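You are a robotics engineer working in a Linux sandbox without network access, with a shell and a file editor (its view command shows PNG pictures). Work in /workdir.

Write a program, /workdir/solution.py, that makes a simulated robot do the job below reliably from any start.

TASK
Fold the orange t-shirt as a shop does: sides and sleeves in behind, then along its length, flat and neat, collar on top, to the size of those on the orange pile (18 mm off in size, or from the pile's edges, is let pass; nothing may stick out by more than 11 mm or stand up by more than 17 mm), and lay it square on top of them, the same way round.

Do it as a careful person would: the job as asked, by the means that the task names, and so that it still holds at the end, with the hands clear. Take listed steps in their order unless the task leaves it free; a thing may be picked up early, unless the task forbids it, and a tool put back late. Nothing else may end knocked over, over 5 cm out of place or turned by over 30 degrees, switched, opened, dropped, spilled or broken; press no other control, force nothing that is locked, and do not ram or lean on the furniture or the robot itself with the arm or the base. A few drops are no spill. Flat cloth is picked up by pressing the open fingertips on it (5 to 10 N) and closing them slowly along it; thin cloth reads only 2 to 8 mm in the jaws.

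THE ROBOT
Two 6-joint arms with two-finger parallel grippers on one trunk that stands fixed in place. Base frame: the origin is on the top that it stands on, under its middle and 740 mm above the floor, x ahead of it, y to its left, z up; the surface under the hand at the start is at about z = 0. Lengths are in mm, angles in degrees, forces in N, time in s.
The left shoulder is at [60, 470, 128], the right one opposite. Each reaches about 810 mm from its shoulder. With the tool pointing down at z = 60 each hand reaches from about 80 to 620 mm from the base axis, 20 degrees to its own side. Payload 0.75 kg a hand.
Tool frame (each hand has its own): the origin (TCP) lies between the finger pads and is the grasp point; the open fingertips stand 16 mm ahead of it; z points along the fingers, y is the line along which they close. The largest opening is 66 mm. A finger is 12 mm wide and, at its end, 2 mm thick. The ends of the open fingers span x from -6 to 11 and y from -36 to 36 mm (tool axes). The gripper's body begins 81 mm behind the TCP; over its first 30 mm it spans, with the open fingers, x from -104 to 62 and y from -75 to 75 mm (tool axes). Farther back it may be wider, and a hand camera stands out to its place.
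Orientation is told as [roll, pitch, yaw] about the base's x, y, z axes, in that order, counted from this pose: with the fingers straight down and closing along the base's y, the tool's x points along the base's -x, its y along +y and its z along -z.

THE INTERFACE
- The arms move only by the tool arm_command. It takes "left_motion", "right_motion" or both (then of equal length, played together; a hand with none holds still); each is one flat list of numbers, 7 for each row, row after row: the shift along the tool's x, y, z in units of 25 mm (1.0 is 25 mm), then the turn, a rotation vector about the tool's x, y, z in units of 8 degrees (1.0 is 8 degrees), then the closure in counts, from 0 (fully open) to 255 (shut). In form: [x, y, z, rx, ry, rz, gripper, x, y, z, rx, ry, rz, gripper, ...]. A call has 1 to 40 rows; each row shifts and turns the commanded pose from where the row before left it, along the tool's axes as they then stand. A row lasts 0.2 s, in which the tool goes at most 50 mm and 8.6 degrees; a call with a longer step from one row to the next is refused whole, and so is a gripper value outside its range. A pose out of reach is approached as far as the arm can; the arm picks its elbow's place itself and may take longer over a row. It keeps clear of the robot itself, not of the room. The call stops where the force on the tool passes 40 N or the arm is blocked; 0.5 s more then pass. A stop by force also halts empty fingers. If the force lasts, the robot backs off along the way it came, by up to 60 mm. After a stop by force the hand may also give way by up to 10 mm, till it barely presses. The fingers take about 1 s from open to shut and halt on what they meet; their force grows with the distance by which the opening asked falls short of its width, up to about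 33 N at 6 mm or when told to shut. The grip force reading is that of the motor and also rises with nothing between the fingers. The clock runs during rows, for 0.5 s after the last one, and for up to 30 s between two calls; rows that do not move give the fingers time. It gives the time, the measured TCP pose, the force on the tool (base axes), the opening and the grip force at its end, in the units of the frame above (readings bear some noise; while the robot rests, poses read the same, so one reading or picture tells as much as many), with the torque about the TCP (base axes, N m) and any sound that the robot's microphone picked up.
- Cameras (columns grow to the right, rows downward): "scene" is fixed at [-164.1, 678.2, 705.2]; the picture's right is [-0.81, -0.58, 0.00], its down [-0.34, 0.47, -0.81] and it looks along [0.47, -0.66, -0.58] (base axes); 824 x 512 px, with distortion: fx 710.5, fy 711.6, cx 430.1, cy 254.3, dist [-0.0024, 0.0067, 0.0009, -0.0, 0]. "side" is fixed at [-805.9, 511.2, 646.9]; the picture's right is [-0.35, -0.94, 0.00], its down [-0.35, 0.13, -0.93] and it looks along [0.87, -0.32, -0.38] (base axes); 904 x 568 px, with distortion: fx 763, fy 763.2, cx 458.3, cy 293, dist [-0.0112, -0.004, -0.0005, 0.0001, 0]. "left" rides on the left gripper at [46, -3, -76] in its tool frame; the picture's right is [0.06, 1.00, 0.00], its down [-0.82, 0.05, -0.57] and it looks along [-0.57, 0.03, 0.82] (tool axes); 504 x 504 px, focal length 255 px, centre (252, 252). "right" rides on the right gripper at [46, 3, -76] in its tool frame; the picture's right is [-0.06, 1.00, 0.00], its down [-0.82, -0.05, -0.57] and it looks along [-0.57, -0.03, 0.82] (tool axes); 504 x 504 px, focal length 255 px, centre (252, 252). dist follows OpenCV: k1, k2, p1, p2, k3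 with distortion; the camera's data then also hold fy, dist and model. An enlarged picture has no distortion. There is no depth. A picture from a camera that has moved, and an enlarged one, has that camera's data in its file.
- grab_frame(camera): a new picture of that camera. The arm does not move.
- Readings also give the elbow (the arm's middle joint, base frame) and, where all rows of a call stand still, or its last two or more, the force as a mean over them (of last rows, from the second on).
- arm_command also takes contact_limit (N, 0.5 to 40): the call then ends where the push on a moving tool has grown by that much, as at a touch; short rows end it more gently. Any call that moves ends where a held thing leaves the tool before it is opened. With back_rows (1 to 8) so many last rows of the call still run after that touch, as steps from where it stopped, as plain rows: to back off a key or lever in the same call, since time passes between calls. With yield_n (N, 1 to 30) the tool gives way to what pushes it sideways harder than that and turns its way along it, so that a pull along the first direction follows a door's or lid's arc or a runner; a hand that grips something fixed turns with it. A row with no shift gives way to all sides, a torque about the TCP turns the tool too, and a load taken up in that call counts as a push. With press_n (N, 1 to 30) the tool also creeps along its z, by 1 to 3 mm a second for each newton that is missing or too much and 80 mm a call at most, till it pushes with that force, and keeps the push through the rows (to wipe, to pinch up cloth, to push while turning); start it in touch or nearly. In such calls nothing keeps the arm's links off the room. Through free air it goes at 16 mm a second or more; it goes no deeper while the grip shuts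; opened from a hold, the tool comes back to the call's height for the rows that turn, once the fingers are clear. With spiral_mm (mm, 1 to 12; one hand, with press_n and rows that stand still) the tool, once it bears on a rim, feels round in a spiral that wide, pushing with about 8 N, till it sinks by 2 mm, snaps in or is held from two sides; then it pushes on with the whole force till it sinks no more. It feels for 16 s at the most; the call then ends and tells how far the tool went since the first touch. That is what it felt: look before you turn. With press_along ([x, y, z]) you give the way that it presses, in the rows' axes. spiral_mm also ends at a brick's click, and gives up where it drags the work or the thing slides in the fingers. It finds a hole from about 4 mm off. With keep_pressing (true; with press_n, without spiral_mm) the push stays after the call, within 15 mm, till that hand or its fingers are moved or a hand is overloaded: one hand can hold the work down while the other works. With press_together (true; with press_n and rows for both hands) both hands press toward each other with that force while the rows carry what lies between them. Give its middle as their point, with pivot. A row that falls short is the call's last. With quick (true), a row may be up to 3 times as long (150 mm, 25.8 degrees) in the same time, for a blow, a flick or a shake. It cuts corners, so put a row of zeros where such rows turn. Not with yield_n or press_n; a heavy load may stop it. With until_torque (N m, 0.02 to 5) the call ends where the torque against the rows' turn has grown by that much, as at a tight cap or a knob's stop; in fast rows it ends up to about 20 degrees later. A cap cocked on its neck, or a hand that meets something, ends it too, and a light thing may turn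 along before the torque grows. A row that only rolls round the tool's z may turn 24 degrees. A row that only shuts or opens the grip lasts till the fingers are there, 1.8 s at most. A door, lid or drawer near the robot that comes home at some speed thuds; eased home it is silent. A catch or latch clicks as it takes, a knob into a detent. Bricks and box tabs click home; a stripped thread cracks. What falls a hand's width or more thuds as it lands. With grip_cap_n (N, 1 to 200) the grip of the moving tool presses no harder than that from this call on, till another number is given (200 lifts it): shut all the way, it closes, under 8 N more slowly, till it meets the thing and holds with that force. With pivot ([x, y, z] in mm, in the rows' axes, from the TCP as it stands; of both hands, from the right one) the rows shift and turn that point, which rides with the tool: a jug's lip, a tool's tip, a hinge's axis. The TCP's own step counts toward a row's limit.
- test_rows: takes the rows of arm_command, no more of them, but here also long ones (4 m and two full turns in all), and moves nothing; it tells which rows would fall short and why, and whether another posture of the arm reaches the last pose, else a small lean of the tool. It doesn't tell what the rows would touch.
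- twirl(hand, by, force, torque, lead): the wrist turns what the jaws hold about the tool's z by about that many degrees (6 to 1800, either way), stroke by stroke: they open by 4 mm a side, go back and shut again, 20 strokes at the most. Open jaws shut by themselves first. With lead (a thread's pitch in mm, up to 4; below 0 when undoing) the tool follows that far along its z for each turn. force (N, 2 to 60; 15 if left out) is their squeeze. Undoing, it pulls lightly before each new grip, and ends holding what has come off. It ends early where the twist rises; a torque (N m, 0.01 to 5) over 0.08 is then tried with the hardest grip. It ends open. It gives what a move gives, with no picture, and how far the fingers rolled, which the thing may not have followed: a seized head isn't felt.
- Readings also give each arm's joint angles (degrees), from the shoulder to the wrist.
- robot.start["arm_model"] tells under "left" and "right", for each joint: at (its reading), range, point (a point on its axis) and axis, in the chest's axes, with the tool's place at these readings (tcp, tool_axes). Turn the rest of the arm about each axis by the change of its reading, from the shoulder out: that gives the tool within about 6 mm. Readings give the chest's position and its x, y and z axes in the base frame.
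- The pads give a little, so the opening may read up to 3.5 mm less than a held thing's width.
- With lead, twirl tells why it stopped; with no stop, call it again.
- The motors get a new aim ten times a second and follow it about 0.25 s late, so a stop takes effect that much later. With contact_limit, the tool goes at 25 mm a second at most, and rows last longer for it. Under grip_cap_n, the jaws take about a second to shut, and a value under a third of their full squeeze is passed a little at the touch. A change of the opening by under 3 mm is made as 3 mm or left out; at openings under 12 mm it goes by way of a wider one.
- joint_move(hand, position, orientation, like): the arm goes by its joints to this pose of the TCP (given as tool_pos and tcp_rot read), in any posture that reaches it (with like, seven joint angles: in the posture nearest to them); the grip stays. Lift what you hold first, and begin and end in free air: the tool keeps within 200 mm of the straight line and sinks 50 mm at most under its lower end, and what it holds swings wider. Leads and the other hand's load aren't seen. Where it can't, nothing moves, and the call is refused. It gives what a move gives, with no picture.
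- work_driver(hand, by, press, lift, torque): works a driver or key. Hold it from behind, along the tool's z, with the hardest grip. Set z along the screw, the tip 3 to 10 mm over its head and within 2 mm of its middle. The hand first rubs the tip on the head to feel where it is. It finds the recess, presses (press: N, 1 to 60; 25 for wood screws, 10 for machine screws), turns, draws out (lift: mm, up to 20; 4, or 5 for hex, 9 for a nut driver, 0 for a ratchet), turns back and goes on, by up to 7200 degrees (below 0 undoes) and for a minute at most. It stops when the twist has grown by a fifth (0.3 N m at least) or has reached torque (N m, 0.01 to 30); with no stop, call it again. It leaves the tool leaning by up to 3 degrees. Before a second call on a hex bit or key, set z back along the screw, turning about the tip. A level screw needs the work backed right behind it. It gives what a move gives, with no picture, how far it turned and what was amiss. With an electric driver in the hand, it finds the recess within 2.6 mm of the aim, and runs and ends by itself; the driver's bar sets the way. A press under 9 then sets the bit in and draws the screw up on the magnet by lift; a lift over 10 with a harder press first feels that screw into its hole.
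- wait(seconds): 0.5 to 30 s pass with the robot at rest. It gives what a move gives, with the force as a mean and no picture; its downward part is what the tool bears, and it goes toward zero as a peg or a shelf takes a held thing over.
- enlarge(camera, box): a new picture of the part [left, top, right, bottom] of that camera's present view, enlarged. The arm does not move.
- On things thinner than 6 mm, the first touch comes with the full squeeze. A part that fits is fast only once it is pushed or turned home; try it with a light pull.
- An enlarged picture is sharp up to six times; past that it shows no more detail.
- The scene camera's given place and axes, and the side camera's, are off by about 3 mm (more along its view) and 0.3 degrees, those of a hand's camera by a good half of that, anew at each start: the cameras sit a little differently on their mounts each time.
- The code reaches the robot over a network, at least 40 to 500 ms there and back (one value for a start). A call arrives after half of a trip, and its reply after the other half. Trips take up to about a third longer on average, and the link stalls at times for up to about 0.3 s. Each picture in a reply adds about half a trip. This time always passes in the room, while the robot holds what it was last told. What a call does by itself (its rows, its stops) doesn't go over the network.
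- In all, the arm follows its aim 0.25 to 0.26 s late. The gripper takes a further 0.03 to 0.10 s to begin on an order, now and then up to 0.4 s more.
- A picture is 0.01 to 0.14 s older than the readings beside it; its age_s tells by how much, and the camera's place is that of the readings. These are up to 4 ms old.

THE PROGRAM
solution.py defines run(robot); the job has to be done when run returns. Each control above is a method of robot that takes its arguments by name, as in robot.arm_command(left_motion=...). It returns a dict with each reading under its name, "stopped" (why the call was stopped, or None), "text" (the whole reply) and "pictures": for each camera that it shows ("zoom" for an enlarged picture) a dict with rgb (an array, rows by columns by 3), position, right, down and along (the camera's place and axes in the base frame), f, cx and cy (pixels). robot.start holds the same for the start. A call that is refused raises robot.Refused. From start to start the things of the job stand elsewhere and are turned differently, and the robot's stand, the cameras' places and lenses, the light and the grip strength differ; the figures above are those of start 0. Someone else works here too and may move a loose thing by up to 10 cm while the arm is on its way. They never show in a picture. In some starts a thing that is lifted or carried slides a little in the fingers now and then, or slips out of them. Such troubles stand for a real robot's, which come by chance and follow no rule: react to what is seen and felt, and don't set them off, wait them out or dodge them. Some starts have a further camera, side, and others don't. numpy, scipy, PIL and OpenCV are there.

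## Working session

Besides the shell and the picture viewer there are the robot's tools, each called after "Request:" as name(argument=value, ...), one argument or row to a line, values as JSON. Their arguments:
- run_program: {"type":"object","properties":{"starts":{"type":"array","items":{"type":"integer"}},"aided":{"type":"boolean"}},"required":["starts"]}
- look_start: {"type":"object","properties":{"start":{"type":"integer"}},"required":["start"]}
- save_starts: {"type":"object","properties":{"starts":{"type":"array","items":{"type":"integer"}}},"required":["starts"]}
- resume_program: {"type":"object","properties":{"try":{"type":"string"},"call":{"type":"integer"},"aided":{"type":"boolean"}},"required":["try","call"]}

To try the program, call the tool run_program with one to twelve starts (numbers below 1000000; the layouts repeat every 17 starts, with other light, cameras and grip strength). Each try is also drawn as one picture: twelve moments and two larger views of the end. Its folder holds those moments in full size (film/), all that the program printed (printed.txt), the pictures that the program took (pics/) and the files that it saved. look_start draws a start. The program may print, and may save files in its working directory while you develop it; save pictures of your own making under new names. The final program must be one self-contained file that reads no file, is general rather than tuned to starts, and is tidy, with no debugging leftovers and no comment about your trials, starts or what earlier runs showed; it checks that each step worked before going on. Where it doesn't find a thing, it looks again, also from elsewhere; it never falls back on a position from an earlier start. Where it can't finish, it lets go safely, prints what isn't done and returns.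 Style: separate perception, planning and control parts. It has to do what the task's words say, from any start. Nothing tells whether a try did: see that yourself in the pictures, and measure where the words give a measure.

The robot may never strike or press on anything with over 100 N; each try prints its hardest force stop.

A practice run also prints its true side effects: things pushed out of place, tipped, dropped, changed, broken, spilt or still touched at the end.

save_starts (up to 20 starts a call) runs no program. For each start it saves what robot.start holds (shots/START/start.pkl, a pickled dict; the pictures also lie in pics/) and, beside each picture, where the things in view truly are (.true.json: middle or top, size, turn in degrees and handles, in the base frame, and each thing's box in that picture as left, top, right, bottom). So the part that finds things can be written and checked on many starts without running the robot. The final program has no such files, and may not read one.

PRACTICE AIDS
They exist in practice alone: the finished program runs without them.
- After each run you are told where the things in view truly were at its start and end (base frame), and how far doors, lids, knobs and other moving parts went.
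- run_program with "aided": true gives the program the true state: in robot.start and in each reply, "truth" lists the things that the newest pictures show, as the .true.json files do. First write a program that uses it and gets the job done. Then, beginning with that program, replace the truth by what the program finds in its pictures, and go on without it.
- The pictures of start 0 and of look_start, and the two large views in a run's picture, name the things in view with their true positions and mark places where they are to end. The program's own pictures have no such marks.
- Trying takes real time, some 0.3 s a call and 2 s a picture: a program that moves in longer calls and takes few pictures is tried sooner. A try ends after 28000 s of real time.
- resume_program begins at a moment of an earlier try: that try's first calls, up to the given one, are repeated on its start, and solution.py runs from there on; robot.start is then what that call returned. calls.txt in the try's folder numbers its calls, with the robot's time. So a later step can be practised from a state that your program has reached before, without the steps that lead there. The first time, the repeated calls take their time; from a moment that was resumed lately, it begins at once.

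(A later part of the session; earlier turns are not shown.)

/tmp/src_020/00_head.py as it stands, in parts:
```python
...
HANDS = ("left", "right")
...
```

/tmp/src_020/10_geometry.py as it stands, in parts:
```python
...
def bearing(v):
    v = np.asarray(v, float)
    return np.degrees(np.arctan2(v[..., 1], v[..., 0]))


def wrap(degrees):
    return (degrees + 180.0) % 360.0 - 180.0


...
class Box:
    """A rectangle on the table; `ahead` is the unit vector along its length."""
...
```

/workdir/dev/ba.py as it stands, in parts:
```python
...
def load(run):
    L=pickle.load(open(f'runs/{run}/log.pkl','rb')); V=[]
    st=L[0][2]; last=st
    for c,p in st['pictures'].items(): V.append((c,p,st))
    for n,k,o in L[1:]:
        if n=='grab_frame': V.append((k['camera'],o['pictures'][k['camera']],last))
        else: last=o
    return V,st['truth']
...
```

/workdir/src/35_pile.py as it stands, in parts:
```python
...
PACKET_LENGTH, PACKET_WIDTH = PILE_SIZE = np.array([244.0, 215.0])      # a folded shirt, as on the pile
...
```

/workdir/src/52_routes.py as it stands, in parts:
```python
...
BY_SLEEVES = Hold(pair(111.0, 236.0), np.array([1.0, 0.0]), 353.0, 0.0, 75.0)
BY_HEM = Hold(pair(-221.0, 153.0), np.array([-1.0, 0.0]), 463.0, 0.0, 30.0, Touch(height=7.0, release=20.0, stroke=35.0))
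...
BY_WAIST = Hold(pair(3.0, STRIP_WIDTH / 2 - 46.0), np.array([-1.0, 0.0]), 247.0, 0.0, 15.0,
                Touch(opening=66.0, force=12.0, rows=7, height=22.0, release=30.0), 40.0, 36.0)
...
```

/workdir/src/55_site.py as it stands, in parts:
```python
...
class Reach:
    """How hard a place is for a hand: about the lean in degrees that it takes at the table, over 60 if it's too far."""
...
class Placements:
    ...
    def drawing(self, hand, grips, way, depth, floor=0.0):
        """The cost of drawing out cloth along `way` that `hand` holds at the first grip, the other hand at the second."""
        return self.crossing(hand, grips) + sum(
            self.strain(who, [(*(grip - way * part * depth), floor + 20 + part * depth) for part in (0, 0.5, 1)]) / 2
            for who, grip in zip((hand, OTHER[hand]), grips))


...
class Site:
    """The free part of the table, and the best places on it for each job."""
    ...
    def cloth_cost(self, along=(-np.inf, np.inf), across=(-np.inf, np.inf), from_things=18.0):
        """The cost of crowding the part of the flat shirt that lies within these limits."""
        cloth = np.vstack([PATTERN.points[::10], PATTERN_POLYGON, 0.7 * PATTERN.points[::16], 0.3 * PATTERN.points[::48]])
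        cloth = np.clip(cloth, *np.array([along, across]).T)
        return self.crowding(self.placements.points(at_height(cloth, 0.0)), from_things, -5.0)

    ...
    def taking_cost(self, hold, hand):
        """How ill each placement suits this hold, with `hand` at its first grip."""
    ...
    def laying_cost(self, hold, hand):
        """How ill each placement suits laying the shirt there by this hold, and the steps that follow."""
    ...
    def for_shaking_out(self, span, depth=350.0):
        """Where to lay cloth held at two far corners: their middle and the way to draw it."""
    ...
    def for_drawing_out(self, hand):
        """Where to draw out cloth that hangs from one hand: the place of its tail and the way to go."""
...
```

```bash
cd /workdir; cat src/80_job.py; cat dev/rec.py dev/e6.py dev/build.sh dev/ed.py; ls dev dev/sim; ls runs | tail -40
```

```text
# =============================================================================
# The job
# =============================================================================

WHOLE_TABLE = at_height(np.mgrid[-20:800:80, -600:601:80].reshape(2, -1).T, 0.0)
MOST_TROUBLES = 14
MOST_SPREADING_COST, MOST_FOLDING_COST = 150.0, 80.0


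class Job:
    """The steps of the job, each checked before the next."""

    def __init__(self, robot):
        self.rig = Rig(robot)
        self.hands = Handler(self.rig)
        self.reach = Reach()
        self.random = np.random.default_rng(1)
        self.site = self.top = None
        self.pile = self.mark = None         # where the pile is now, and the print that shows on top of it
        self.found = None                    # the same when the pile was first seen
        self.home = None                     # where the pile is to end
        self.missed = []                     # places where a pinch caught nothing
        self.troubles = 0
        self.leniency = 1.0                  # by which the limits for a good fold widen as folds are rejected
        self.loaded = False                  # whether the shirt has been laid on the pile

    def may_go_on(self, time_needed=0.0):
        return self.rig.reading["time_s"] + time_needed < V['time'] and self.troubles < MOST_TROUBLES

    # ----- looking -----

    def survey(self):
        """Calibrate, and find the table, the pile and the shirt."""
        rig, used, views = self.rig, {hand: [] for hand in HANDS}, []
        fixed = [View(name, picture, rig.calibration) for name, picture in rig.robot.start["pictures"].items() if name not in HANDS]
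        for _ in range(3):
            views += self.hands.look_at(WHOLE_TABLE, 3, used=used)
            cloth = cloth_in_view(views)[0]
            if len(cloth) < 100:
                continue
            close = self.hands.look_at(spots_around(cloth, 25.0, 30.0, 35.0), 3, used=used)
            views += close
            agreement = calibrate(rig.calibration, views[-14:] + fixed)
            trace("calib", 100 * agreement); rig.robot.extra['cal'] = rig.calibration.values
            self.found = find_pile(views[-12:]) if agreement > 0.5 else None
            if self.found:
                self.pile, self.mark = self.found
                self.site = Site(find_table(views), self.pile, self.reach)
                self.top = TopView(close, pile=self.pile)
                trace("pile", self.pile.centre, bearing(self.pile.ahead), self.pile.local(self.mark.centre), self.mark.height); rig.robot.extra['pile'] = vars(self.pile)
                return
        raise Trouble("the shirt and the pile were not found")

    def print_on_pile(self, views):
        """The print that was last seen on top of the pile, as these views show it; None if they don't."""
        mark = find_print(views, self.mark.centre, self.mark.height)
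        alike = mark and abs(mark.height - self.mark.height) < 14.0 and abs(mark.offset_from(self.mark)[1]) < 35.0
        return mark if alike else None

    def move_pile(self, pile):
        self.pile, self.mark = pile, self.mark.moved_like(self.pile, pile)

    def locate_pile(self, expected):
        """Look for the pile where it is expected; returns whether it was seen."""
        self.move_pile(expected)
        used, views = {hand: [] for hand in HANDS}, []
        for margin in (150.0, 200.0, 260.0):
            views += self.hands.look_at(spots_around([self.mark.centre], margin, self.mark.height), 2, used=used)
            mark = self.print_on_pile(views)
            if mark:
                self.move_pile(self.pile.moved_like(self.mark, mark))
                trace("pileat", self.pile.centre, bearing(self.pile.ahead), mark.height, len(views)); truth()
                return True
        trace("pile unseen")
        return False

    def inspect(self, places, tag, z=3.0):
        """Look at the shirt, which should be at these places, till all its outline is seen."""
        used = {hand: [] for hand in HANDS}
        views = self.hands.look_at(spots_around(places, 70.0, 0.0, 55.0), 2, used=used)
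        mark = self.print_on_pile(views)
        if mark and mark.offset_from(self.mark)[0] > 20.0:
            self.locate_pile(self.pile.moved_like(self.mark, mark))
            self.site = Site(self.site.table, self.pile, self.reach)
        for _ in range(3):
            self.top = TopView(views, z=z, pile=self.pile)
            unseen = self.top.unseen_rim() if self.top.shows_cloth() else WHOLE_TABLE
            if len(unseen) < 40:
                break
            views += self.hands.look_at(spots_around(unseen, 130.0), 1, used=used)
        trace("inspect", tag, len(views)); truth(); DEV_zoom(self, tag)

    def recover(self, trouble, places):
        """Put down what is held after a step has failed, and look at the shirt anew."""
        trace("trouble", trouble)
        self.troubles += 1
        lifted = any(self.rig.tip(hand)[2] > 70.0 for hand in self.hands.holding)
        self.missed += [self.rig.tip(hand) for hand in self.hands.empty()]
        self.hands.put_down()
        self.inspect(spots_around([MIDDLE], 250.0) if lifted or not len(places) else places, "trouble")

    def doubt(self, points):
        """A cost for pinching again where a pinch has caught nothing."""
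        return 12.0 * sum(norm(points - place).min() < 35.0 for place in self.missed)

    # ----- spreading -----

    def pinch_alone(self, hand, pinch, top=None):
        options = pinch.options(hand, self.pile)
        if not options:
            raise Trouble("the cloth is out of reach")
        _, tilt, spin = (part[0] for part in options[0])
        point = pinch.point if top is None else fingers_fit(top, pinch.point[:2], spin + 90.0, Touch.opening, 24.0)
        axes = leaned(tilt, spin)
        self.hands.pinch({hand: (point - TIP * axes[:, 2], axes)})

    def pinch_a_corner(self):
        """Pinch a corner of the cloth that stands well out, or else its part on the pile; returns the hand that has it."""
        options = [(-300.0, Pinch(at_height(corner, PILE_HEIGHT + 3.0), 0.0, 90.0), None)
                   for corner in [*self.pile.corners(-45.0), self.pile.centre]]
        if self.loaded:
            self.loaded, self.mark = False, self.found[1].moved_like(self.found[0], self.pile)
        elif self.top.shows_cloth():
            options += [(score - 15 * self.site.crowding(pinch.point[None], 45.0, 25.0), pinch, self.top)
                        for score, pinch in corner_pinches(self.top)]
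        _, hand, pinch, top = max(
            ((score - 10 * self.doubt(pinch.point[None]) - 6 * pinch.cost(hand, self.pile) - self.random.uniform(0, 25), hand, pinch, top)
             for score, pinch, top in options for hand in HANDS), key=lambda option: option[0])
        self.pinch_alone(hand, pinch, top)
        return hand

    def draw_out(self, hand):
        """Let the cloth hang from one hand, draw it out on the table and pinch its far end with the other."""
        line, other = self.site.for_drawing_out(hand), OTHER[hand]
        self.hands.carry(plan_drawing_out(hand, *self.hands.start_of(hand), line, self.pile), 48.0)
        used = {other: []}
        for margin in (90.0, 200.0):
            views = self.hands.look_at(spots_around(line.point(np.arange(0, 200, 40.0), 0.0), margin), hands=[other], used=used)
            top = TopView(views, pile=self.pile)
            trace("tail", len(views)); truth()
            if top.shows_cloth(2000.0):
                self.pinch_alone(other, tail_pinch(top, self.rig.tip(hand)), top)
                return norm(self.rig.tip("left") - self.rig.tip("right"))
        raise Trouble("the cloth's end isn't seen")

    def shake_out(self):
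        """Find two far corners of the cloth by letting it hang, and lay it out by them."""
        hand = self.pinch_a_corner()
        span = self.draw_out(hand)
        for wanted in (505.0, 440.0):
            trace("span", span)
            if span > wanted:
                break
            self.hands.let_go([hand])
            self.rig.travel({hand: parked(hand)})
            hand = OTHER[hand]
            span = self.draw_out(hand)
        frame = self.site.for_shaking_out(span)
        trace("shake", span, frame.centre, bearing(frame.ahead))
        self.hands.carry(plan_shaking_out({hand: self.hands.start_of(hand) for hand in HANDS}, span, frame, self.site), 45.0)
        self.hands.let_go(HANDS)
        self.inspect(np.vstack([frame.point(-depth, np.linspace(-1, 1, 9) * (span / 2 - 0.4 * depth)) for depth in (0, 100, 200, 300)]), "shake")

    def lay_out(self, grasps, tried):
        """Lay the shirt out by the best of these grasps, less readily by one that was tried; returns whether one was feasible."""
        options = []
        for (onward, grasp), hand in itertools.product(grasps, HANDS):
            goal, cost = self.site.placements.best(self.site.laying_cost(grasp.hold, hand))
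            cost += self.site.grasp_cost(grasp, hand) + self.doubt(grasp.points)
            options.append((cost + onward + 35.0 * sum(done.hold is grasp.hold for done in tried), grasp, hand, goal))
        trace("options", [(round(min(o[0], 999)), o[1].hold is BY_HEM, o[2][0]) for o in options])
        for cost, grasp, hand, goal in sorted(options, key=lambda option: option[0])[:4]:
            paths = plan_lay_in_frame(grasp, hand, goal, self.pile) if cost < MOST_SPREADING_COST else None
            if paths:
                kind = 'hem' if grasp.hold is BY_HEM else 'sleeve'
                trace("lay", kind, hand, grasp.points, goal.centre, bearing(goal.ahead))
                tried.append(grasp)
                self.hands.lay(paths, grasp.hold, goal)
                self.inspect(goal.point(*np.vstack([PATTERN.points[::10], 0.5 * PATTERN.points[::20]]).T), kind)
                return True
        return False

    # ----- folding -----

    def fold_first_side(self, flat):
        """Fold one side of the flat shirt in behind; returns the strip to expect and that side, or None if the arms can't."""
        site, options = self.site, []
        for grasp, hand in itertools.product([side_grasp(self.top, flat, side) for side in (1, -1)], HANDS):
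            cost = site.grasp_cost(grasp, hand) + self.doubt(grasp.points)
            if cost < MOST_FOLDING_COST:
                goal, laying = site.for_first_fold(grasp.hold, hand)
                tucking = site.tucking_cost(grasp.hold, hand)[site.placements.distance(flat).argmin()] + IMPOSSIBLE * (not site.suits_waist(flat))
                options += [(cost + laying, grasp, hand, goal), (cost + tucking, grasp, hand, flat)]
        trace("first options", [(round(min(o[0], 999)), int(o[1].hold.way[1]), o[2][0], o[3] is flat) for o in options])
        for cost, grasp, hand, goal in sorted(options, key=lambda option: option[0])[:3]:
            paths = (plan_tuck if goal is flat else plan_lay_in_frame)(grasp, hand, goal, self.pile) if cost < MOST_FOLDING_COST else None
            if paths:
                trace("first", goal is flat, hand, grasp.hold.way[1], grasp.points, goal.centre, bearing(goal.ahead))
                self.hands.lay(paths, grasp.hold, goal)
                self.inspect(goal.point(*PATTERN.points[::10].T), "first", 6.0)
                return goal, int(grasp.hold.way[1])
        return None

    def fold_second_side(self, expected, done):
        """Fold the other side in behind, to suit the first; returns the strip, or None if a fold is amiss."""
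        for _ in range(3):
            strip = measure_half_folded(self.top, expected, done, self.leniency)
            if strip is None:
                return None
            grasp = side_grasp(self.top, strip, -done)
            hands = sorted(HANDS, key=lambda hand: self.site.grasp_cost(grasp, hand))
            paths = plan_tuck(grasp, hands[0], strip, self.pile) or plan_tuck(grasp, hands[1], strip, self.pile)
            if paths is None:
                return None
            try:
                trace("second", hands[0], grasp.points, strip.centre, bearing(strip.ahead))
                self.hands.lay(paths, grasp.hold, strip)
            except Trouble as trouble:
                self.recover(trouble, strip.point(*PATTERN.points[::10].T))
                continue
            self.inspect(strip.covering(), "strip", 9.0)
            return measure_strip(self.top, strip, self.leniency)
        return None

    def make_strip(self, spoilt):
        """Spread the shirt, from scratch if it is spoilt, and fold both its sides in behind; returns the strip that is left."""
        tried = []
        while self.may_go_on():
            try:
                seen = Sighting(self.top, bool(tried) and tried[-1].face_up) if self.top.shows_cloth() and not spoilt else None
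                trace("seen", *(["collar" * bool(seen.collar), "hem" * bool(seen.hem), seen.hem and seen.hem.width, "up" * seen.face_up, "flat" * bool(seen.flat)] if seen else []))
                folded = seen and seen.flat and self.fold_first_side(seen.flat)
                if folded:
                    spoilt = True
                    strip = self.fold_second_side(*folded)
                    if strip:
                        return strip
                    self.leniency += 0.2
                elif not (seen and self.lay_out(spreading_grasps(seen), tried)):
                    self.shake_out()
                    spoilt, tried = False, []
            except Trouble as trouble:
                self.recover(trouble, self.top.places())
        raise Trouble("the shirt could not be spread and folded")

    # ----- stacking -----

    def fetch_pile(self, strip):
        """Slide the pile to where both hands reach over it."""
        seen = self.locate_pile(self.pile)
        self.home = self.home or home_between(self.found[0], self.pile)
        if not seen:
            raise Trouble("the pile isn't seen")
        grasp, room = waist_grasp(self.top, strip), replace(strip, length=strip.length + 20.0, width=strip.width + 30.0)
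        goals = Site(self.site.table, self.pile, self.reach).stagings_beside(room)
        goal = next((goal for goal in goals if plan_stacking(grasp, self.site.on_left, strip, goal)), None)
        if goal is None:
            raise Trouble("the hands can't carry the shirt to the pile")
        for _ in range(3):
            plan = plan_drag(self.pile, goal, PILE_HEIGHT - 1.0) if self.pile.offset_from(goal)[0] > 25.0 else None
            if plan is None:
                return
            self.hands.drag(*plan)
            if not self.locate_pile(goal):
                raise Trouble("the pile isn't seen")

    def return_pile(self):
        """Push the pile back to where it belongs; returns whether it is there."""
        for count in range(6):
            near_enough = self.pile.offset_from(self.home)[0] < min(14.0 + 5.0 * count, 30.0)
            plan = None if near_enough else plan_push(self.site, self.pile, self.home)
            if plan is None:
                break
            hand, path, shift = plan
            try:
                self.hands.push(hand, path)
            except Trouble:
                self.hands.put_down()
                shift = shift / 2
            self.locate_pile(replace(self.pile, centre=self.pile.centre + shift))
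            DEV_look(self, 'back')
        trace("home", *self.pile.offset_from(self.home))
        return (np.abs(self.pile.offset_from(self.home)) < [35.0, 25.0]).all()

    def stack(self, strip):
        """Fold the strip along its length as it is laid on the pile."""
        while strip and self.troubles < MOST_TROUBLES:
            grasp = waist_grasp(self.top, strip)
            paths = plan_stacking(grasp, self.site.on_left, strip, self.pile)
            if paths is None:
                raise Trouble("the hands can't carry the shirt to the pile")
            try:
                trace("stack", grasp.points, strip.centre, bearing(strip.ahead), self.pile.centre, bearing(self.pile.ahead))
                self.hands.lay(paths, BY_WAIST, self.pile)
                self.loaded = True
                return
            except Trouble as trouble:
                self.recover(trouble, strip.covering())
                strip = measure_strip(self.top, strip, self.leniency)
        raise Trouble("the shirt came undone on its way to the pile")

    def check_packet(self):
        """Look at the folded shirt on the pile, again if it seems amiss; raises Trouble if it is."""
        used, views = {hand: [] for hand in HANDS}, []
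        for margin in (170.0, 220.0):
            views += self.hands.look_at(spots_around([self.pile.centre], margin, LOADED_HEIGHT), 3, used=used)
            mark = find_print(views, self.pile.centre, LOADED_HEIGHT)
            self.mark = mark or self.mark
            fault = packet_fault(views, mark, self.pile)
            trace("packet", len(views), fault, *([self.pile.local(mark.centre), mark.offset_from(self.pile)[1], mark.height] if mark else [])); truth(); DEV_look(self, 'stacked')
            if fault is None:
                return
        raise Trouble(fault)

    def attempt(self, again):
        """Fold the shirt and lay it on the pile; returns what went wrong, or None."""
        try:
            if again:
                self.site = Site(self.site.table, self.pile, self.reach)
                self.inspect(spots_around([MIDDLE], 250.0), "again")
            strip = self.make_strip(spoilt=again)
            self.fetch_pile(strip)
            self.stack(strip)
            self.check_packet()
        except Trouble as trouble:
            trace("failed", trouble)
            self.troubles += 1
            self.hands.put_down()
            return str(trouble)
        return None

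    def run(self):
        """Do the job; returns what is left undone."""
        self.survey()
        for count in itertools.count():
            fault = self.attempt(again=count > 0)
            in_place = self.home is None or self.return_pile()
            if fault is None or not self.may_go_on(V['redo']):
                break
        self.rig.travel({hand: parked(hand) for hand in HANDS})
        return [words for words in (fault, None if in_place else "the pile isn't back in its place") if words]

# ---- development recorder ----
import pickle as _pickle, time as _time, traceback as _tb
class Recorder:
    def __init__(s,robot):
        s._r=robot; s.start=robot.start; s.Refused=robot.Refused; s.log=[('start',{},s._slim(robot.start))]; s.truth=robot.start.get('truth'); s.f=open('trace.txt','w'); s.t=0; s.t0=_time.time(); s.extra={}
    def _slim(s,o):
        o=dict(o); o['pictures']={c:{**p,'rgb':cv2.imencode('.png',p['rgb'])[1].tobytes()} for c,p in o.get('pictures',{}).items()}; return o
    def note(s,*a):
        t=' '.join(str(np.round(x,1).tolist()) if isinstance(x,(np.ndarray,float)) else str(x) for x in a); s.f.write(f'# {t}\n'); s.f.flush(); s.log.append(('note',{},t))
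    def __getattr__(s,name):
        def call(**k):
            t=_time.time(); o=getattr(s._r,name)(**k); dt=_time.time()-t
            s.log.append((name,k,s._slim(o))); s.truth=o.get('truth') or s.truth
            n=sum(1 for e in s.log if e[0] not in('note','start'))
            if 'left_tool_pos' in o:
                hs=[h for h in HANDS if h+'_motion' in k] or HANDS
                odd=[l for l in o['text'].split('\n') if not l.startswith(('time_s','left_','right_','chest','left joints','right joints'))]
                s.f.write(f"{n} {name} rows={len(k.get(hs[0]+'_motion',[]))//7} t={o['time_s']} real={dt:.0f} { {a:b for a,b in k.items() if 'motion' not in a} } "+' '.join(f"{h[0]}:{o[h+'_tool_pos']} F{o[h+'_wrist_force']} g{o[h+'_finger_gap']}" for h in hs)+(f" STOP {o['stopped']}" if o['stopped'] else '')+(' '+str(odd) if odd else '')+'\n')
            else: s.f.write(f"{n} {name} {k} real={dt:.0f}\n")
            s.f.flush(); return o
        return call
    def shirt(s):
        return [t for t in s.truth if t['name']=='orange t-shirt'][0]
    def close(s):
        _pickle.dump((s.log,s.extra),open('log.pkl','wb')); print('real',round(_time.time()-s.t0))
def run(robot):
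    rec=Recorder(robot)
    try: experiment(rec)
    except Exception: print(_tb.format_exc()[-900:])
    finally: rec.close()

BASE=dict(time=480.,redo=300.,over_tol=16.)
def DEV_zoom(job,tag,centre=None,half=300.):
    if tag not in('first','strip','stacked','back'): return
    rig=job.rig
    if centre is None: P=job.top.grid.points()[job.top.mask]; centre=(P.min(0)+P.max(0))/2
    for name,pic in rig.robot.start['pictures'].items():
        if name in HANDS: continue
        v=View(name,pic,rig.calibration); px=v.project(np.vstack([at_height(centre+heading(np.arange(0,360,30.))*half,z) for z in(0.,70.)])); H,W=v.rgb.shape[:2]
        lo,hi=np.maximum(px.min(0),0),np.minimum(px.max(0),[W,H])
        if (hi-lo>40).all():
            try: rig.zoom(name,[*lo,*hi])
            except Exception as e: trace('zoom refused',e)
    trace('zoomed',tag); truth()
def DEV_look(job,tag): DEV_zoom(job,tag,job.pile.centre,185.)
def DEV_apply(V):
    global STRIP_WIDTH,TAPER,WAIST_ALLOWANCE
    STRIP_WIDTH,TAPER=V.get('strip',(STRIP_WIDTH,TAPER)); WAIST_ALLOWANCE=V.get('waist_end',WAIST_ALLOWANCE)
    object.__setattr__(BY_WAIST,'grips',pair(V.get('waist',BY_WAIST.grips[0,0]),STRIP_WIDTH/2-V.get('waist_in',46.)))
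    for side,h in BY_SIDE.items(): object.__setattr__(h,'grips',np.array([on_crease(203.0, side), on_crease(-230.0, side)]))
    for name,holds in dict(hem=[BY_HEM],side=BY_SIDE.values(),waist_touch=[BY_WAIST],sleeve=[BY_SLEEVES]).items():
        for h in holds: object.__setattr__(h,'touch',replace(h.touch,**V.get(name,{})))
def experiment(rec):
    global trace, truth, V
    trace=rec.note
    def truth():
        for t in rec.truth or []:
            if t['name']=='orange t-shirt': rec.note('truth',np.array(t['own_corners']+[t['neck']]),100*t['lies_open'],t['top_z'])
            elif t['name'].startswith('folded'): rec.note('ptruth',np.array(t['centre']),t['yaw']+90)
    key=round(float(np.sum(np.array(rec.start['pictures']['scene']['position'])*[1,7,31])),1)
    V={**BASE,**VARIANTS.get(key,{})}; trace(VARIANTS.get(key))
    DEV_apply(V); job=Job(rec)
    try: print('left undone',job.run())
    except Trouble as t: trace('gave up',t); print('gave up',t); job.hands.put_down()
#!/bin/bash
cd /workdir; cat src/*.py "$@" > solution.py; python3 -c "
import ast;ast.parse(open('solution.py').read())"; date
def sub(f,a,b,n=1):
    s=open(f).read(); assert a in s,(f,a[:60]); open(f,'w').write(s.replace(a,b) if n==0 else s.replace(a,b,n))
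def cut(f,a,b,new):
    s=open(f).read(); i=s.index(a); j=len(s) if b is None else s.index(b,i); open(f,'w').write(s[:i]+new+s[j:])
dev:
ba.py
base.py
build.sh
common.py
deep.py
dry5.py
dry6.py
e1.py
e2.py
e3.py
e4.py
e5.py
e6.py
e7.py
e8.py
ed.py
env.py
fake.py
fit1.py
hmap.py
ideal.py
kin.py
lib0.py
mock.py
old
ortho.py
packets.py
pinches.py
rec.py
recog.py
rev.py
s48.py
s5.py
seq.py
sheet.py
sim
state.py
state2.py
states.py
surv.py
t_common.py
tails.py
tb.sh
tops.py
tr.py
tv.py
variants.py
worlds.pkl
zoom.py

dev/sim:
cloth.py
jit.py
job.py
kernels.py
lab.py
replay.py
robot.py
stack.py
t1.py
t2.py
t3.py
t4.py
t5.py
t6.py
014_start13
014_start14
014_start15
014_start3
014_start4
014_start5
014_start6
014_start8
014_start9
015_start5
016_start5
017_start5
018_start5
019_start0
019_start1
019_start10
019_start11
019_start14
019_start15
019_start2
019_start3
019_start4
019_start6
019_start7
019_start9
020_start5
021_start24
021_start27
021_start34
021_start35
021_start37
021_start39
021_start40
021_start42
021_start46
021_start47
021_start48
021_start50
022_start48
023_start48
```

```bash
cd /workdir; cat dev/hmap.py; cat dev/env.py; for r in runs/019* runs/021*; do echo "== $r $(grep -c . $r/trace.txt)"; grep -A1 -E "^# packet" $r/trace.txt | grep -E "^# (packet|truth)" | tail -2 | cut -c1-220; grep -E "^# (dragged|drag plan)" $r/trace.txt | tr '\n' ' ' | cut -c1-300; echo; done
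```

```text
exec(open('/workdir/dev/tops.py').read().split("if __name__")[0])
def heights(views,B,zs,half=(135,120),step=2.):
    g=Grid((-half[0],-half[1]),half,step); P=B.point(*np.moveaxis(g.points(),-1,0)); cost=[]
    ims=[]
    for v in views:
        a=np.log(v.rgb.astype('f4').mean(-1)+8); a=cv2.GaussianBlur(a,(0,0),0.7)-cv2.GaussianBlur(a,(0,0),3.); ims.append((np.tanh(a/0.05).astype('f4'),usable_pixels(v,None).astype('f4')))
    for z in zs:
        S=np.zeros(g.shape,'f4'); Q=S.copy(); N=S.copy()
        for v,(a,u) in zip(views,ims):
            q=v.project(at_height(P,z)).astype('f4'); w=cv2.remap(u,q,None,1)>0.99; x=cv2.remap(a,q,None,1)*w; S+=x; Q+=x*x; N+=w
        num=cv2.GaussianBlur(S*S-Q,(0,0),3.); den=cv2.GaussianBlur(Q*np.maximum(N-1,1),(0,0),3.)+1e-3; cost.append(num/den)
    cost=np.array(cost); H=ndimage.median_filter(zs[cost.argmax(0)],5); return g,P,H,cost.max(0)
def tile(views,B,zs,name,half=(135,120)):
    g,P,H,C=heights(views,B,zs,half); v=sharpest(views,at_height(B.centre,60.),1)[0]
    rgb=cv2.remap(v.rgb,v.project(at_height(P,H)).astype('f4'),None,1); m=ndimage.binary_fill_holes(is_orange(rgb))&(C>0.15)
    col=cv2.applyColorMap(np.clip((H-zs[0])/(zs[-1]-zs[0])*255,0,255).astype('u1'),cv2.COLORMAP_TURBO)[...,::-1]*m[...,None]
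    print(name,len(views),'pct',np.percentile(H[m],[10,50,90,99]),'rows',[int(np.median(H[r][m[r]])) if m[r].any() else 0 for r in range(8,H.shape[0]-4,8)])
    return [label(cv2.resize(np.ascontiguousarray(x),None,fx=2,fy=2),name) for x in(np.clip(rgb*(215/np.percentile(rgb[...,0],85)),0,255).astype('u1'),col.astype('u1'))]
if __name__=='__main__':
  rows=[]
  for run in sys.argv[1:]:
    L,X=loadlog(run); c=Calibration(L[0][2]); c.values=X.get('cal',c.values); views=[]; last=None
    for name,k,o in L[1:]:
        if name=='grab_frame': views.append(View(k['camera'],list(o['pictures'].values())[0],c))
        if name=='note' and o.startswith('pileat'): a=eval(o[7:].replace('] ','],').replace(' ',',').replace(',,',',')); pile=Box(np.array(a[0]),heading(a[1]),244.,215.)
        if name=='note' and o.startswith('packet'): last=(views[-int(o.split()[1]):],pile)
    rows+=tile(*last,np.arange(40,95.,1.5),run[4:])
  show(rows,6)
import glob,pickle,sys,time,os,json
for _f in sorted(glob.glob('/workdir/src/*.py')): exec(compile(open(_f).read(),_f,'exec'))
def trace(*a): pass
np.set_printoptions(precision=1,suppress=True,linewidth=200)
def show(ims,cols,path='/tmp/a.png',size=None):
    if size: ims=[cv2.resize(i,size,interpolation=cv2.INTER_AREA) for i in ims]
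    H=max(i.shape[0] for i in ims); W=max(i.shape[1] for i in ims)
    ims=[np.pad(i if i.ndim==3 else np.dstack([i]*3),((0,H-i.shape[0]+2),(0,W-i.shape[1]+2),(0,0))) for i in ims]; ims+=[ims[0]*0]*(-len(ims)%cols)
    cv2.imwrite(path,np.vstack([np.hstack(ims[i:i+cols]) for i in range(0,len(ims),cols)])[...,::-1])
def label(im,t,pos=(4,14)):
    im=np.ascontiguousarray(im); cv2.putText(im,str(t),pos,0,0.45,(0,0,0),3); cv2.putText(im,str(t),pos,0,0.45,(255,255,0),1); return im
def loadlog(run):
    d=glob.glob(f'/workdir/runs/{run}')[0]
    L,X=pickle.load(open(d+'/log.pkl','rb'))
    for n,k,o in L:
        if n!='note':
            for p in o['pictures'].values(): p['rgb']=cv2.imdecode(np.frombuffer(p['rgb'],'u1'),1)
    return L,X
== runs/019_start0 232

== runs/019_start1 224

== runs/019_start10 219

== runs/019_start11 363
# packet 6 [-1.6, -5.2] -0.9 73.7
# truth [[204.0, 163.0, 63.0], [257.0, 302.0, 47.0], [277.0, 220.0, 50.0], [297.0, 218.0, 54.0], [225.0, 245.0, 43.0]] 29.0 81.0
# drag plan 0.3 [-30.0, 15.0] # dragged [1.3, -3.7, 3.2] 6.2 

== runs/019_start14 230

== runs/019_start15 322
# packet 6 [-8.7, 4.3] 7.1 66.2
# truth [[443.0, -169.0, 48.0], [510.0, -317.0, 48.0], [407.0, -226.0, 56.0], [356.0, -263.0, 59.0], [456.0, -217.0, 46.0]] 28.0 77.0
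# drag plan 0.3 [105.0, 120.0] # dragged [-4.3, 6.2, 7.7] 6.1 

== runs/019_start2 255
# packet 6 [-17.7, 6.3] -1.2 61.2
# truth [[158.0, 142.0, 48.0], [321.0, 36.0, 43.0], [169.0, 37.0, 47.0], [193.0, 35.0, 52.0], [235.0, 86.0, 49.0]] 30.0 92.0
# drag plan 1.2 [135.0, 180.0] # dragged [-2.8, 1.9, 5.3] 5.3 

== runs/019_start3 290

== runs/019_start4 325
# packet 6 [2.8, -3.0] 7.7 67.1
# truth [[322.0, 136.0, 58.0], [507.0, 209.0, 31.0], [467.0, 169.0, 52.0], [424.0, 131.0, 48.0], [388.0, 195.0, 44.0]] 30.0 83.0
# drag plan 0.3 [-225.0, 120.0] # dragged [-9.4, -9.2, 9.2] 6.6 

== runs/019_start6 225

== runs/019_start7 314

== runs/019_start9 319
# packet 6 [-11.1, -7.8] 3.0 68.2
# truth [[472.0, -134.0, 49.0], [547.0, -304.0, 29.0], [441.0, -260.0, 47.0], [423.0, -250.0, 67.0], [502.0, -222.0, 49.0]] 30.0 77.0
# drag plan 0.2 [135.0, 150.0] # dragged [-6.3, 8.0, 4.9] 5.7 

== runs/021_start24 329
# packet 12 the shirt sticks out over the pile [-10.1, -2.7] 30.5 75.3
# truth [[343.0, 173.0, 49.0], [414.0, 269.0, 49.0], [428.0, 213.0, 58.0], [405.0, 185.0, 70.0], [352.0, 215.0, 45.0]] 29.0 82.0
# drag plan 0.2 [-210.0, 180.0] # dragged [-7.4, -6.8, 4.4] 6.0 

== runs/021_start27 368
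# packet 12 None [-8.5, -10.9] 26.1 75.2
# truth [[277.0, 236.0, 59.0], [311.0, 288.0, 58.0], [349.0, 225.0, 57.0], [336.0, 256.0, 69.0], [268.0, 258.0, 48.0]] 27.0 87.0
# drag plan 0.3 [-90.0, 195.0] # dragged [-2.9, -6.8, 6.0] 5.6 

== runs/021_start34 214
# packet 6 None [1.1, 9.0] -2.3 72.8
# truth [[224.0, -224.0, 49.0], [168.0, -335.0, 48.0], [150.0, -225.0, 56.0], [186.0, -164.0, 53.0], [219.0, -261.0, 43.0]] 27.0 82.0

== runs/021_start35 342

== runs/021_start37 347

== runs/021_start39 313

== runs/021_start40 485
# packet 12 None [-1.7, 0.6] -1.7 67.2
# truth [[421.0, 146.0, 67.0], [446.0, 286.0, 50.0], [439.0, 163.0, 58.0], [481.0, 163.0, 51.0], [390.0, 191.0, 43.0]] 29.0 83.0
# drag plan 0.2 [-90.0, 240.0] # dragged [-13.5, -11.9, 7.7] 5.9 

== runs/021_start42 469

== runs/021_start46 438
# packet 6 None [-1.0, 3.8] 0.4 71.2
# truth [[359.0, 175.0, 54.0], [527.0, 300.0, 11.0], [438.0, 159.0, 48.0], [477.0, 181.0, 47.0], [376.0, 198.0, 43.0]] 30.0 83.0
# drag plan 0.3 [-285.0, 165.0] # dragged [-8.9, -7.6, 4.6] 4.2 

== runs/021_start47 301

== runs/021_start48 383
# packet 12 the shirt sticks out over the pile [-3.4, -3.0] -11.1 69.3
# truth [[415.0, 163.0, 64.0], [524.0, 194.0, 53.0], [472.0, 168.0, 48.0], [490.0, 141.0, 47.0], [444.0, 207.0, 44.0]] 29.0 77.0
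# drag plan 0.3 [-270.0, 195.0] # dragged [-11.4, -8.0, 4.7] 4.8 

== runs/021_start50 330
```

```bash
cd /workdir; cat dev/ideal.py; cat dev/tr.py; python3 -c "
import pickle,numpy as np
W=pickle.load(open('dev/worlds.pkl','rb'))
for k,v in sorted(W.items()): print(k, np.round(v[0]).astype(int).tolist(), np.round(v[1]), np.round(v[2],2), (np.round(np.mean(v[3],0)),np.round(np.ptp(v[3],axis=0))) if np.ndim(v[3])>1 else v[3])
"
```

```text
exec(open('/workdir/dev/env.py').read()); exec(open('/workdir/dev/e6.py').read()); V=BASE
import multiprocessing as mp
W=pickle.load(open('/workdir/dev/worlds.pkl','rb')); reach=Reach(); LOG=[]
def trace(*a): LOG.append(a)
def back(site,pile,home):
    seq=[]
    for count in range(6):
        if pile.offset_from(home)[0]<min(14+5*count,30): break
        plan=plan_push(site,pile,home)
        if plan is None: break
        seq.append(plan[0][0]); pile=replace(pile,centre=pile.centre+plan[2])
    return f"back {pile.offset_from(home)[0]:.0f} {''.join(seq)}"
G=lambda hold,fr:Grasp(hold,at_height(fr.point(*hold.grips.T),0.),bearing(fr.ahead)+hold.closing,True)
F=lambda fr:f"({fr.centre[0]:.0f},{fr.centre[1]:.0f},{bearing(fr.ahead):.0f})"
def last(): 
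    a=LOG[-1]; return f"{min(a[2] if a[0]=='lay plan' else a[1],999):.0f}"
def go(n):
    table,pc,pa,heap=W[n]; pile=Box(np.array(pc,float),heading(pa) if np.ndim(pa)==0 else np.array(pa),244.,215.); site=Site(table,pile,reach); out=[]; ims=[]
    for h in HANDS:
        flat,c0=site.placements.best(site.laying_cost(BY_HEM,h)); s=f"{n}{h[0]} hem{F(flat)} {c0:.0f}"; O=[]
        for g,hand in itertools.product([G(BY_SIDE[k],flat) for k in(1,-1)],HANDS):
            c=site.grasp_cost(g,hand); goal,l=site.for_first_fold(g.hold,hand) if c<80 else (flat,999)
            O+=[(c+l,g,hand,goal),(c+site.tucking_cost(g.hold,hand)[site.placements.distance(flat).argmin()]+1e4*(not site.suits_waist(flat)),g,hand,flat)]
        strip=None
        for c,g,hand,goal in sorted(O,key=lambda o:o[0])[:3]:
            p=(plan_tuck if goal is flat else plan_lay_in_frame)(g,hand,goal,pile) if c<80 else None
            if p: strip=replace(goal,width=STRIP_WIDTH); s+=f" first{'T' if goal is flat else ''}{F(goal)} {c:.0f}/{last()}"; break
        if strip:
            g=G(BY_SIDE[-int(g.hold.way[1])],strip); hs=sorted(HANDS,key=lambda hand:site.grasp_cost(g,hand)); p=plan_tuck(g,hs[0],strip,pile) or plan_tuck(g,hs[1],strip,pile); s+=f" second {last()}"
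            wide=replace(strip,length=strip.length+20,width=strip.width+30); st=next(site.stagings_beside(wide)); k=site.staging_costs(wide).argmin()
            s+=f" stage{F(st)} {site.staging_costs(wide).min():.0f} gap {strip.gap(st):.0f} room {site.room_for(st.centre):.0f} shift {norm(st.centre-pile.centre):.0f}"
            p=plan_stacking(G(BY_WAIST,strip),site.on_left,strip,st); s+=f" stack {last()} "+back(site,st,pile)
            g=Grid((-200.,-650.),(800.,650.),1300/250); im=np.zeros(g.shape+(3,),'u1'); im[g.fill(table)]=120; im[norm(g.points())<48]=20
            for hh in HANDS: im[norm(g.points()-SHOULDER[hh][:2])<110]=20
            im[g.fill(pile.corners())]=(200,100,40); im[g.fill(st.corners())]=(240,180,120); im[g.fill(strip.corners())]=(60,200,60)
            cv2.polylines(im,[g.to_pixels(flat.point(*PATTERN_POLYGON.T)).astype(np.int32)],True,(0,255,255),1); cv2.circle(im,tuple(g.to_pixels(strip.point(200.,0.)).astype(int).tolist()),4,(255,0,255),-1); cv2.circle(im,tuple(g.to_pixels(st.point(90.,0.)).astype(int).tolist()),4,(255,0,255),-1)
            ims.append(label(im,f'{n}{h[0]}'))
        out.append(s)
    return '\n'.join(out),ims
with mp.get_context('fork').Pool(2) as p: R=p.map(go,[int(a) for a in sys.argv[1:]] or range(17),1)
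print('\n'.join(r[0] for r in R)); show(sum([r[1] for r in R],[]),6)
# usage: tr.py run [skip-regex] : the notes of a trace, with times
import sys,re,glob
skip=sys.argv[2] if len(sys.argv)>2 else 'truth|zoom|lay plan|tuck plan|calib'
for d in sorted(glob.glob('/workdir/runs/'+sys.argv[1])):
    print('==',d[-12:]); t=0
    for l in open(d+'/trace.txt'):
        m=re.search(r' t=([\d.]+)',l)
        if m and not l.startswith('#'):
            t=float(m[1])
            if 'STOP' in l or 'out of reach' in l: print(f'{t:.0f} !!',re.sub(r'F\[.*?\]','',l)[:230].strip())
        elif l.startswith('#') and not re.match('# p?('+skip+')',l): print(f'{t:.0f}',re.sub(r'\.\d\b','',l[2:]).replace(', ',',').strip()[:170])
0 [[598, 664], [100, 664], [-212, 376], [-224, -128], [-218, -590], [-206, -608], [406, -614], [610, -602], [616, 640]] [ 115. -216.] [ 0.92 -0.39] [161. 112.  30.]
1 [[922, 274], [370, 844], [334, 850], [-350, 178], [-350, 82], [-284, -206], [-98, -398], [184, -482], [856, 190]] [524. 236.] [-0.86  0.52] [164. 128.  30.]
2 [[616, 670], [-212, 670], [-236, -452], [-218, -554], [148, -614], [604, -614], [628, 652]] [ 143. -210.] [0.9  0.44] [209. 102.  30.]
3 [[934, 346], [442, 844], [274, 850], [-350, 238], [-350, -182], [-122, -410], [184, -422]] [499. 359.] [-0.89  0.45] [203. 219.  30.]
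4 [[940, 274], [430, 790], [358, 838], [196, 706], [-350, 166], [-350, -254], [-164, -446], [190, -476]] [416. 351.] [-0.53  0.85] [194. 106.  30.]
5 [[562, 658], [-194, 670], [-260, 658], [-272, 586], [-266, -590], [-248, -614], [562, -620], [574, -440], [574, 640]] [273. 269.] [-0.98 -0.21] [213. -14.  30.]
6 [[934, 274], [760, 466], [364, 850], [340, 850], [-350, 166], [-350, -206], [-314, -278], [-158, -440], [190, -482]] [504. 395.] [-0.91  0.41] [170. 101.  30.]
7 [[616, 712], [94, 712], [-212, 520], [-212, -50], [-116, -386], [154, -572], [616, -578], [628, -560], [634, 688]] [340. 419.] [-0.89  0.45] [187.  71.  30.]
8 [[664, 556], [172, 562], [-158, 436], [-170, 418], [-176, -422], [64, -728], [658, -728], [670, -710], [676, 538]] [224. 268.] [-0.97 -0.22] [288. -97.  30.]
9 [[760, 520], [184, 526], [-68, 406], [-80, -398], [94, -764], [760, -764], [772, -428], [772, 502]] [ 323. -436.] [0.92 0.39] [ 350. -129.   30.]
10 [[616, 706], [-194, 706], [-206, 688], [-218, -152], [-80, -362], [142, -578], [610, -578], [628, -554], [628, 688]] [319. 432.] [-0.99  0.16] [148.  47.  30.]
11 [[862, 226], [292, 778], [256, 778], [-350, 160], [-350, -392], [-302, -464], [-200, -560], [196, -482], [862, 196]] [304. 235.] [-0.95  0.31] [157. -10.  30.]
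12 [[940, 280], [394, 820], [346, 844], [-350, 160], [-350, -110], [-308, -188], [-122, -410], [184, -488], [820, 142]] [335. 434.] [-0.8  0.6] [251.  93.  30.]
13 [[652, 718], [52, 718], [-170, 454], [-188, -416], [-170, -452], [172, -560], [652, -554], [664, -524], [664, 700]] [ 179. -212.] [ 1.   -0.07] [262.  89.  30.]
14 [[940, 346], [430, 850], [262, 850], [-332, 256], [-350, 208], [-350, -188], [-128, -416], [172, -428]] [513. 423.] [-0.41  0.91] [196. 163.  30.]
15 [[694, 580], [172, 580], [-134, 394], [-128, -398], [58, -704], [100, -716], [706, -704], [718, -686], [712, 484]] [ 304. -410.] [0.93 0.36] [322. -68.  30.]
16 [[934, 286], [376, 850], [334, 850], [-350, 160], [-350, -212], [-314, -284], [-152, -440], [196, -488], [880, 208]] [491. 360.] [-0.79  0.62] [151.  93.  30.]
```

```bash
cd /workdir; export OMP_NUM_THREADS=1; timeout 500 python3 dev/hmap.py 019_start11 019_start15 019_start4 019_start9 021_start24 021_start27 021_start34 021_start40 021_start46 021_start48 2>&1 | tail -12; python3 -c "
from PIL import Image; print(Image.open('/tmp/a.png').size)"
```

```text
start11 6 pct [53.5 68.5 77.5 80.5] rows [44, 52, 55, 62, 70, 76, 77, 76, 74, 74, 70, 70, 67, 64, 65, 62]
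start15 6 pct [47.5 62.5 71.5 86.5] rows [49, 46, 50, 55, 62, 62, 62, 64, 67, 67, 65, 62, 64, 62, 59, 40]
start4 6 pct [50.5 65.5 77.5 85. ] rows [49, 52, 55, 62, 64, 70, 70, 71, 70, 67, 67, 65, 61, 61, 65, 58]
start9 6 pct [52.  64.  74.5 76. ] rows [40, 53, 58, 59, 64, 68, 73, 73, 68, 65, 65, 65, 65, 65, 64, 40]
start24 12 pct [49.  71.5 80.5 85. ] rows [43, 62, 67, 73, 76, 77, 76, 74, 73, 71, 70, 73, 70, 70, 70, 40]
start27 12 pct [56.5 67.  79.  83.5] rows [41, 56, 62, 67, 71, 73, 73, 67, 67, 68, 68, 67, 62, 63, 76, 0]
start34 6 pct [58.  70.  77.5 80.5] rows [49, 59, 65, 73, 73, 73, 73, 70, 71, 72, 71, 68, 64, 68, 79, 0]
start40 12 pct [50.5 64.  76.  89.5] rows [40, 47, 58, 67, 67, 65, 65, 70, 68, 68, 62, 59, 58, 58, 62, 0]
start46 6 pct [53.5 64.  77.5 83.5] rows [56, 55, 56, 64, 68, 64, 58, 65, 67, 68, 68, 68, 64, 68, 80, 57]
start48 12 pct [47.5 62.5 71.5 74.5] rows [56, 53, 50, 58, 64, 65, 65, 68, 68, 70, 70, 65, 64, 61, 64, 59]
(1464, 1096)
```

View /tmp/a.png

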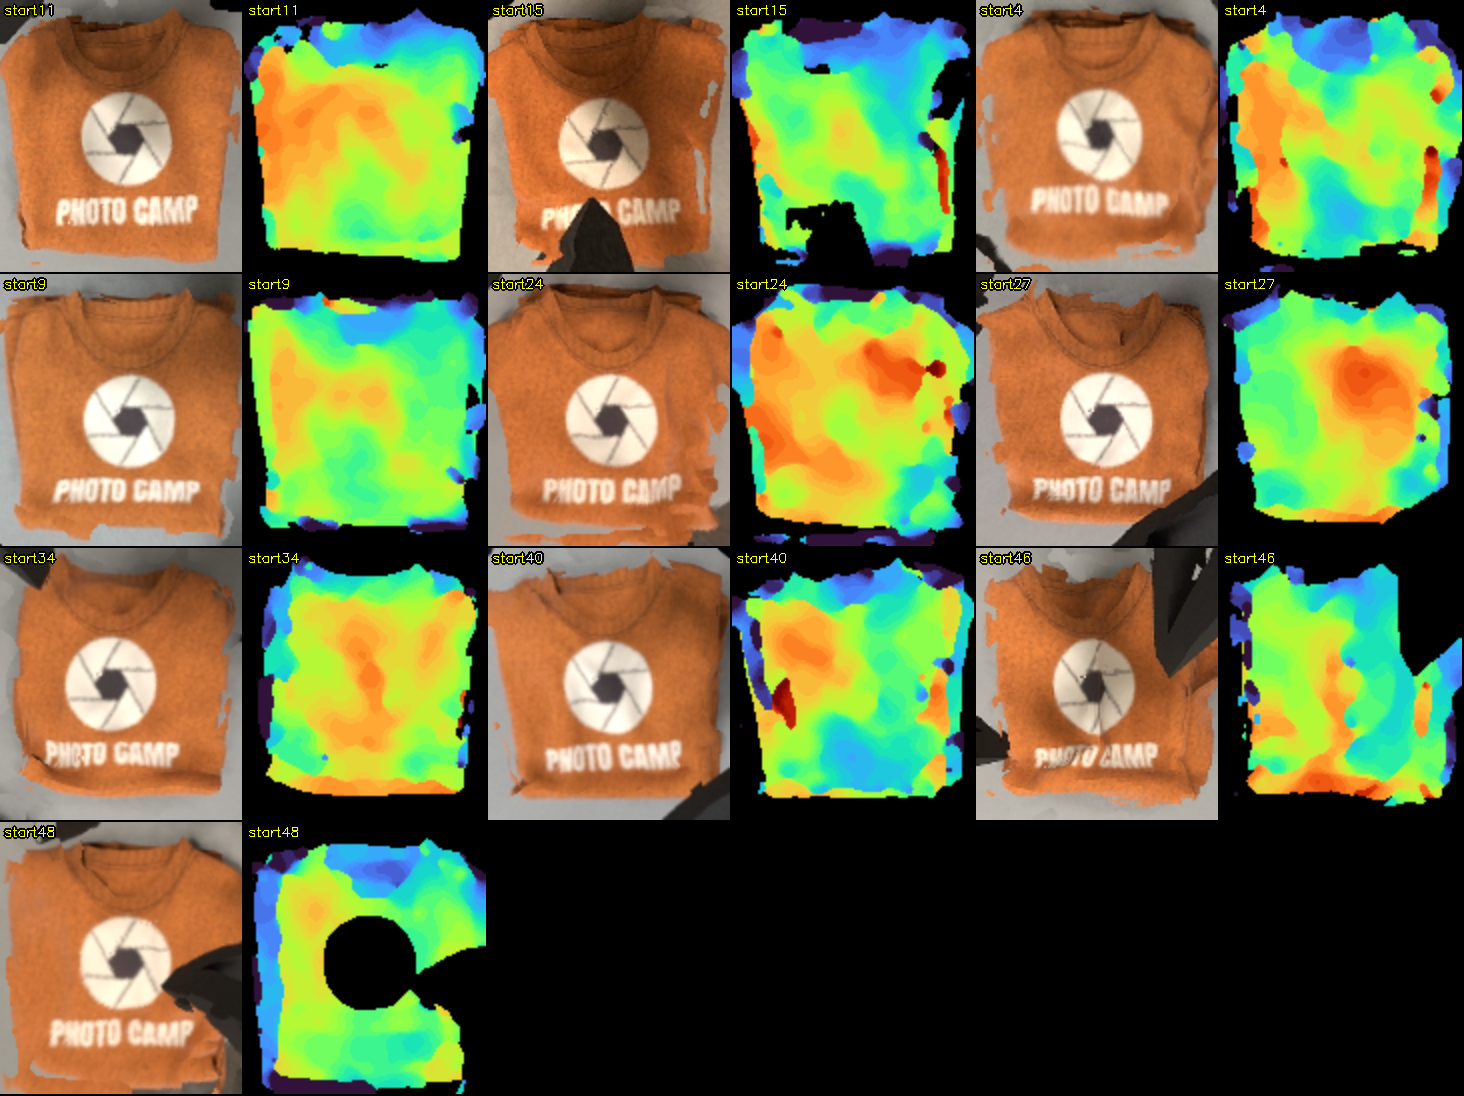

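```bash
cd /workdir; export OMP_NUM_THREADS=1; cp -r src src_021; cat > /tmp/p.py <<'E'
exec(open('/workdir/dev/env.py').read())
import multiprocessing as mp
W=pickle.load(open('/workdir/dev/worlds.pkl','rb')); reach=Reach()
Site.strip_cost=cache(lambda self:(self.taking_cost(BY_WAIST, self.on_left) + 2.0 * self.cloth_cost(across=(-PACKET_WIDTH / 2, PACKET_WIDTH / 2))+self.placements.drawing(self.on_left, BY_WAIST.grips, BY_WAIST.way / 2, BY_WAIST.depth)+(wrap(self.placements.angle - bearing(self.pile.ahead)) / 60.0) ** 2))
Site.suits_waist=lambda s,g:True
def diff(table,pile):
    site=Site(table,pile,reach); keep=[]
    ob=site.placements.best
    def b(cost): r=ob(cost); keep.append(r[1]); return r
    site.placements.best=b; site.for_shaking_out(520.); [site.for_drawing_out(h) for h in HANDS]; a=list(keep); site.placements.best=ob
    return np.array(a+[site.laying_cost(H,h).min() for H in(BY_SLEEVES,BY_HEM) for h in HANDS]).round().astype(int)
def go(n):
    table,pc,pa,heap=W[n]; pile=Box(np.array(pc,float),np.array(pa),244.,215.); s=np.sign(pc[1])
    return f"{n} {pc.round()} now {diff(table,pile)} 430 {diff(table,replace(pile,centre=np.array([400,430*s])))} 520 {diff(table,replace(pile,centre=np.array([400,520*s])))}"
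with mp.get_context('fork').Pool(2) as p: print('\n'.join(p.map(go,range(17),1)))
E
time python3 /tmp/p.py
```

```text
0 [ 115. -216.] now [ 0  1  1  0  1 11  8] 430 [ 0  1  1  0  0 10  7] 520 [ 0  1  1  0  0 10  7]
1 [524. 236.] now [ 0  1  1  5  1 17 15] 430 [ 0  1  1  3  0 11  9] 520 [ 0  1  1  1  0 11  8]
2 [ 143. -210.] now [ 0  1  1  0  1 13 11] 430 [ 0  1  1  0  0 10  9] 520 [ 0  1  1  0  0 10  7]
3 [499. 359.] now [ 0  1  1  5  0 14 13] 430 [ 0  1  1  5  0 12 11] 520 [ 0  1  1  3  0 11  9]
4 [416. 351.] now [ 0  1  1  4  0 15 12] 430 [ 0  1  1  3  0 13  9] 520 [ 0  1  1  1  0 11  8]
5 [273. 269.] now [ 0  1  1  0  0 12 13] 430 [ 0  1  1  0  0 11  9] 520 [ 0  1  1  0  0 10  8]
6 [504. 395.] now [ 0  1  1  3  0 11  9] 430 [ 0  1  1  3  0 11  9] 520 [ 0  1  1  1  0 11  8]
7 [340. 419.] now [0 1 1 0 0 9 7] 430 [0 1 1 0 0 9 7] 520 [0 1 1 0 0 9 7]
8 [224. 268.] now [ 0  1  1  0  0 11 11] 430 [ 0  1  1  0  0 10  7] 520 [ 0  1  1  0  0 10  7]
9 [ 323. -436.] now [ 0  1  1  0  0 10  7] 430 [ 0  1  1  0  0 10  7] 520 [ 0  1  1  0  0 10  7]
10 [319. 432.] now [ 0  1  1  0  0 10  7] 430 [ 0  1  1  0  0 10  7] 520 [ 0  1  1  0  0 10  7]
11 [304. 235.] now [ 1  1  2  9  3 25 43] 430 [ 0  1  1  2  0 11  9] 520 [ 0  1  1  1  0 11  8]
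12 [335. 434.] now [ 0  1  1  2  0 13  9] 430 [ 0  1  1  2  0 11  9] 520 [ 0  1  1  1  0 11  8]
13 [ 179. -212.] now [ 0  1  1  0  1 16 11] 430 [ 0  1  1  0  0 10  8] 520 [ 0  1  1  0  0 10  8]
14 [513. 423.] now [ 0  1  1  4  0 13 11] 430 [ 0  1  1  6  0 15 11] 520 [ 0  1  1  3  0 12 10]
15 [ 304. -410.] now [ 0  1  1  0  0 11  7] 430 [ 0  1  1  0  0 10  7] 520 [ 0  1  1  0  0 10  7]
16 [491. 360.] now [ 0  1  1  3  0 11  9] 430 [ 0  1  1  2  0 11  9] 520 [ 0  1  1  1  0 11  8]
real	3m11.723s
user	5m20.313s
sys	0m31.728s
```

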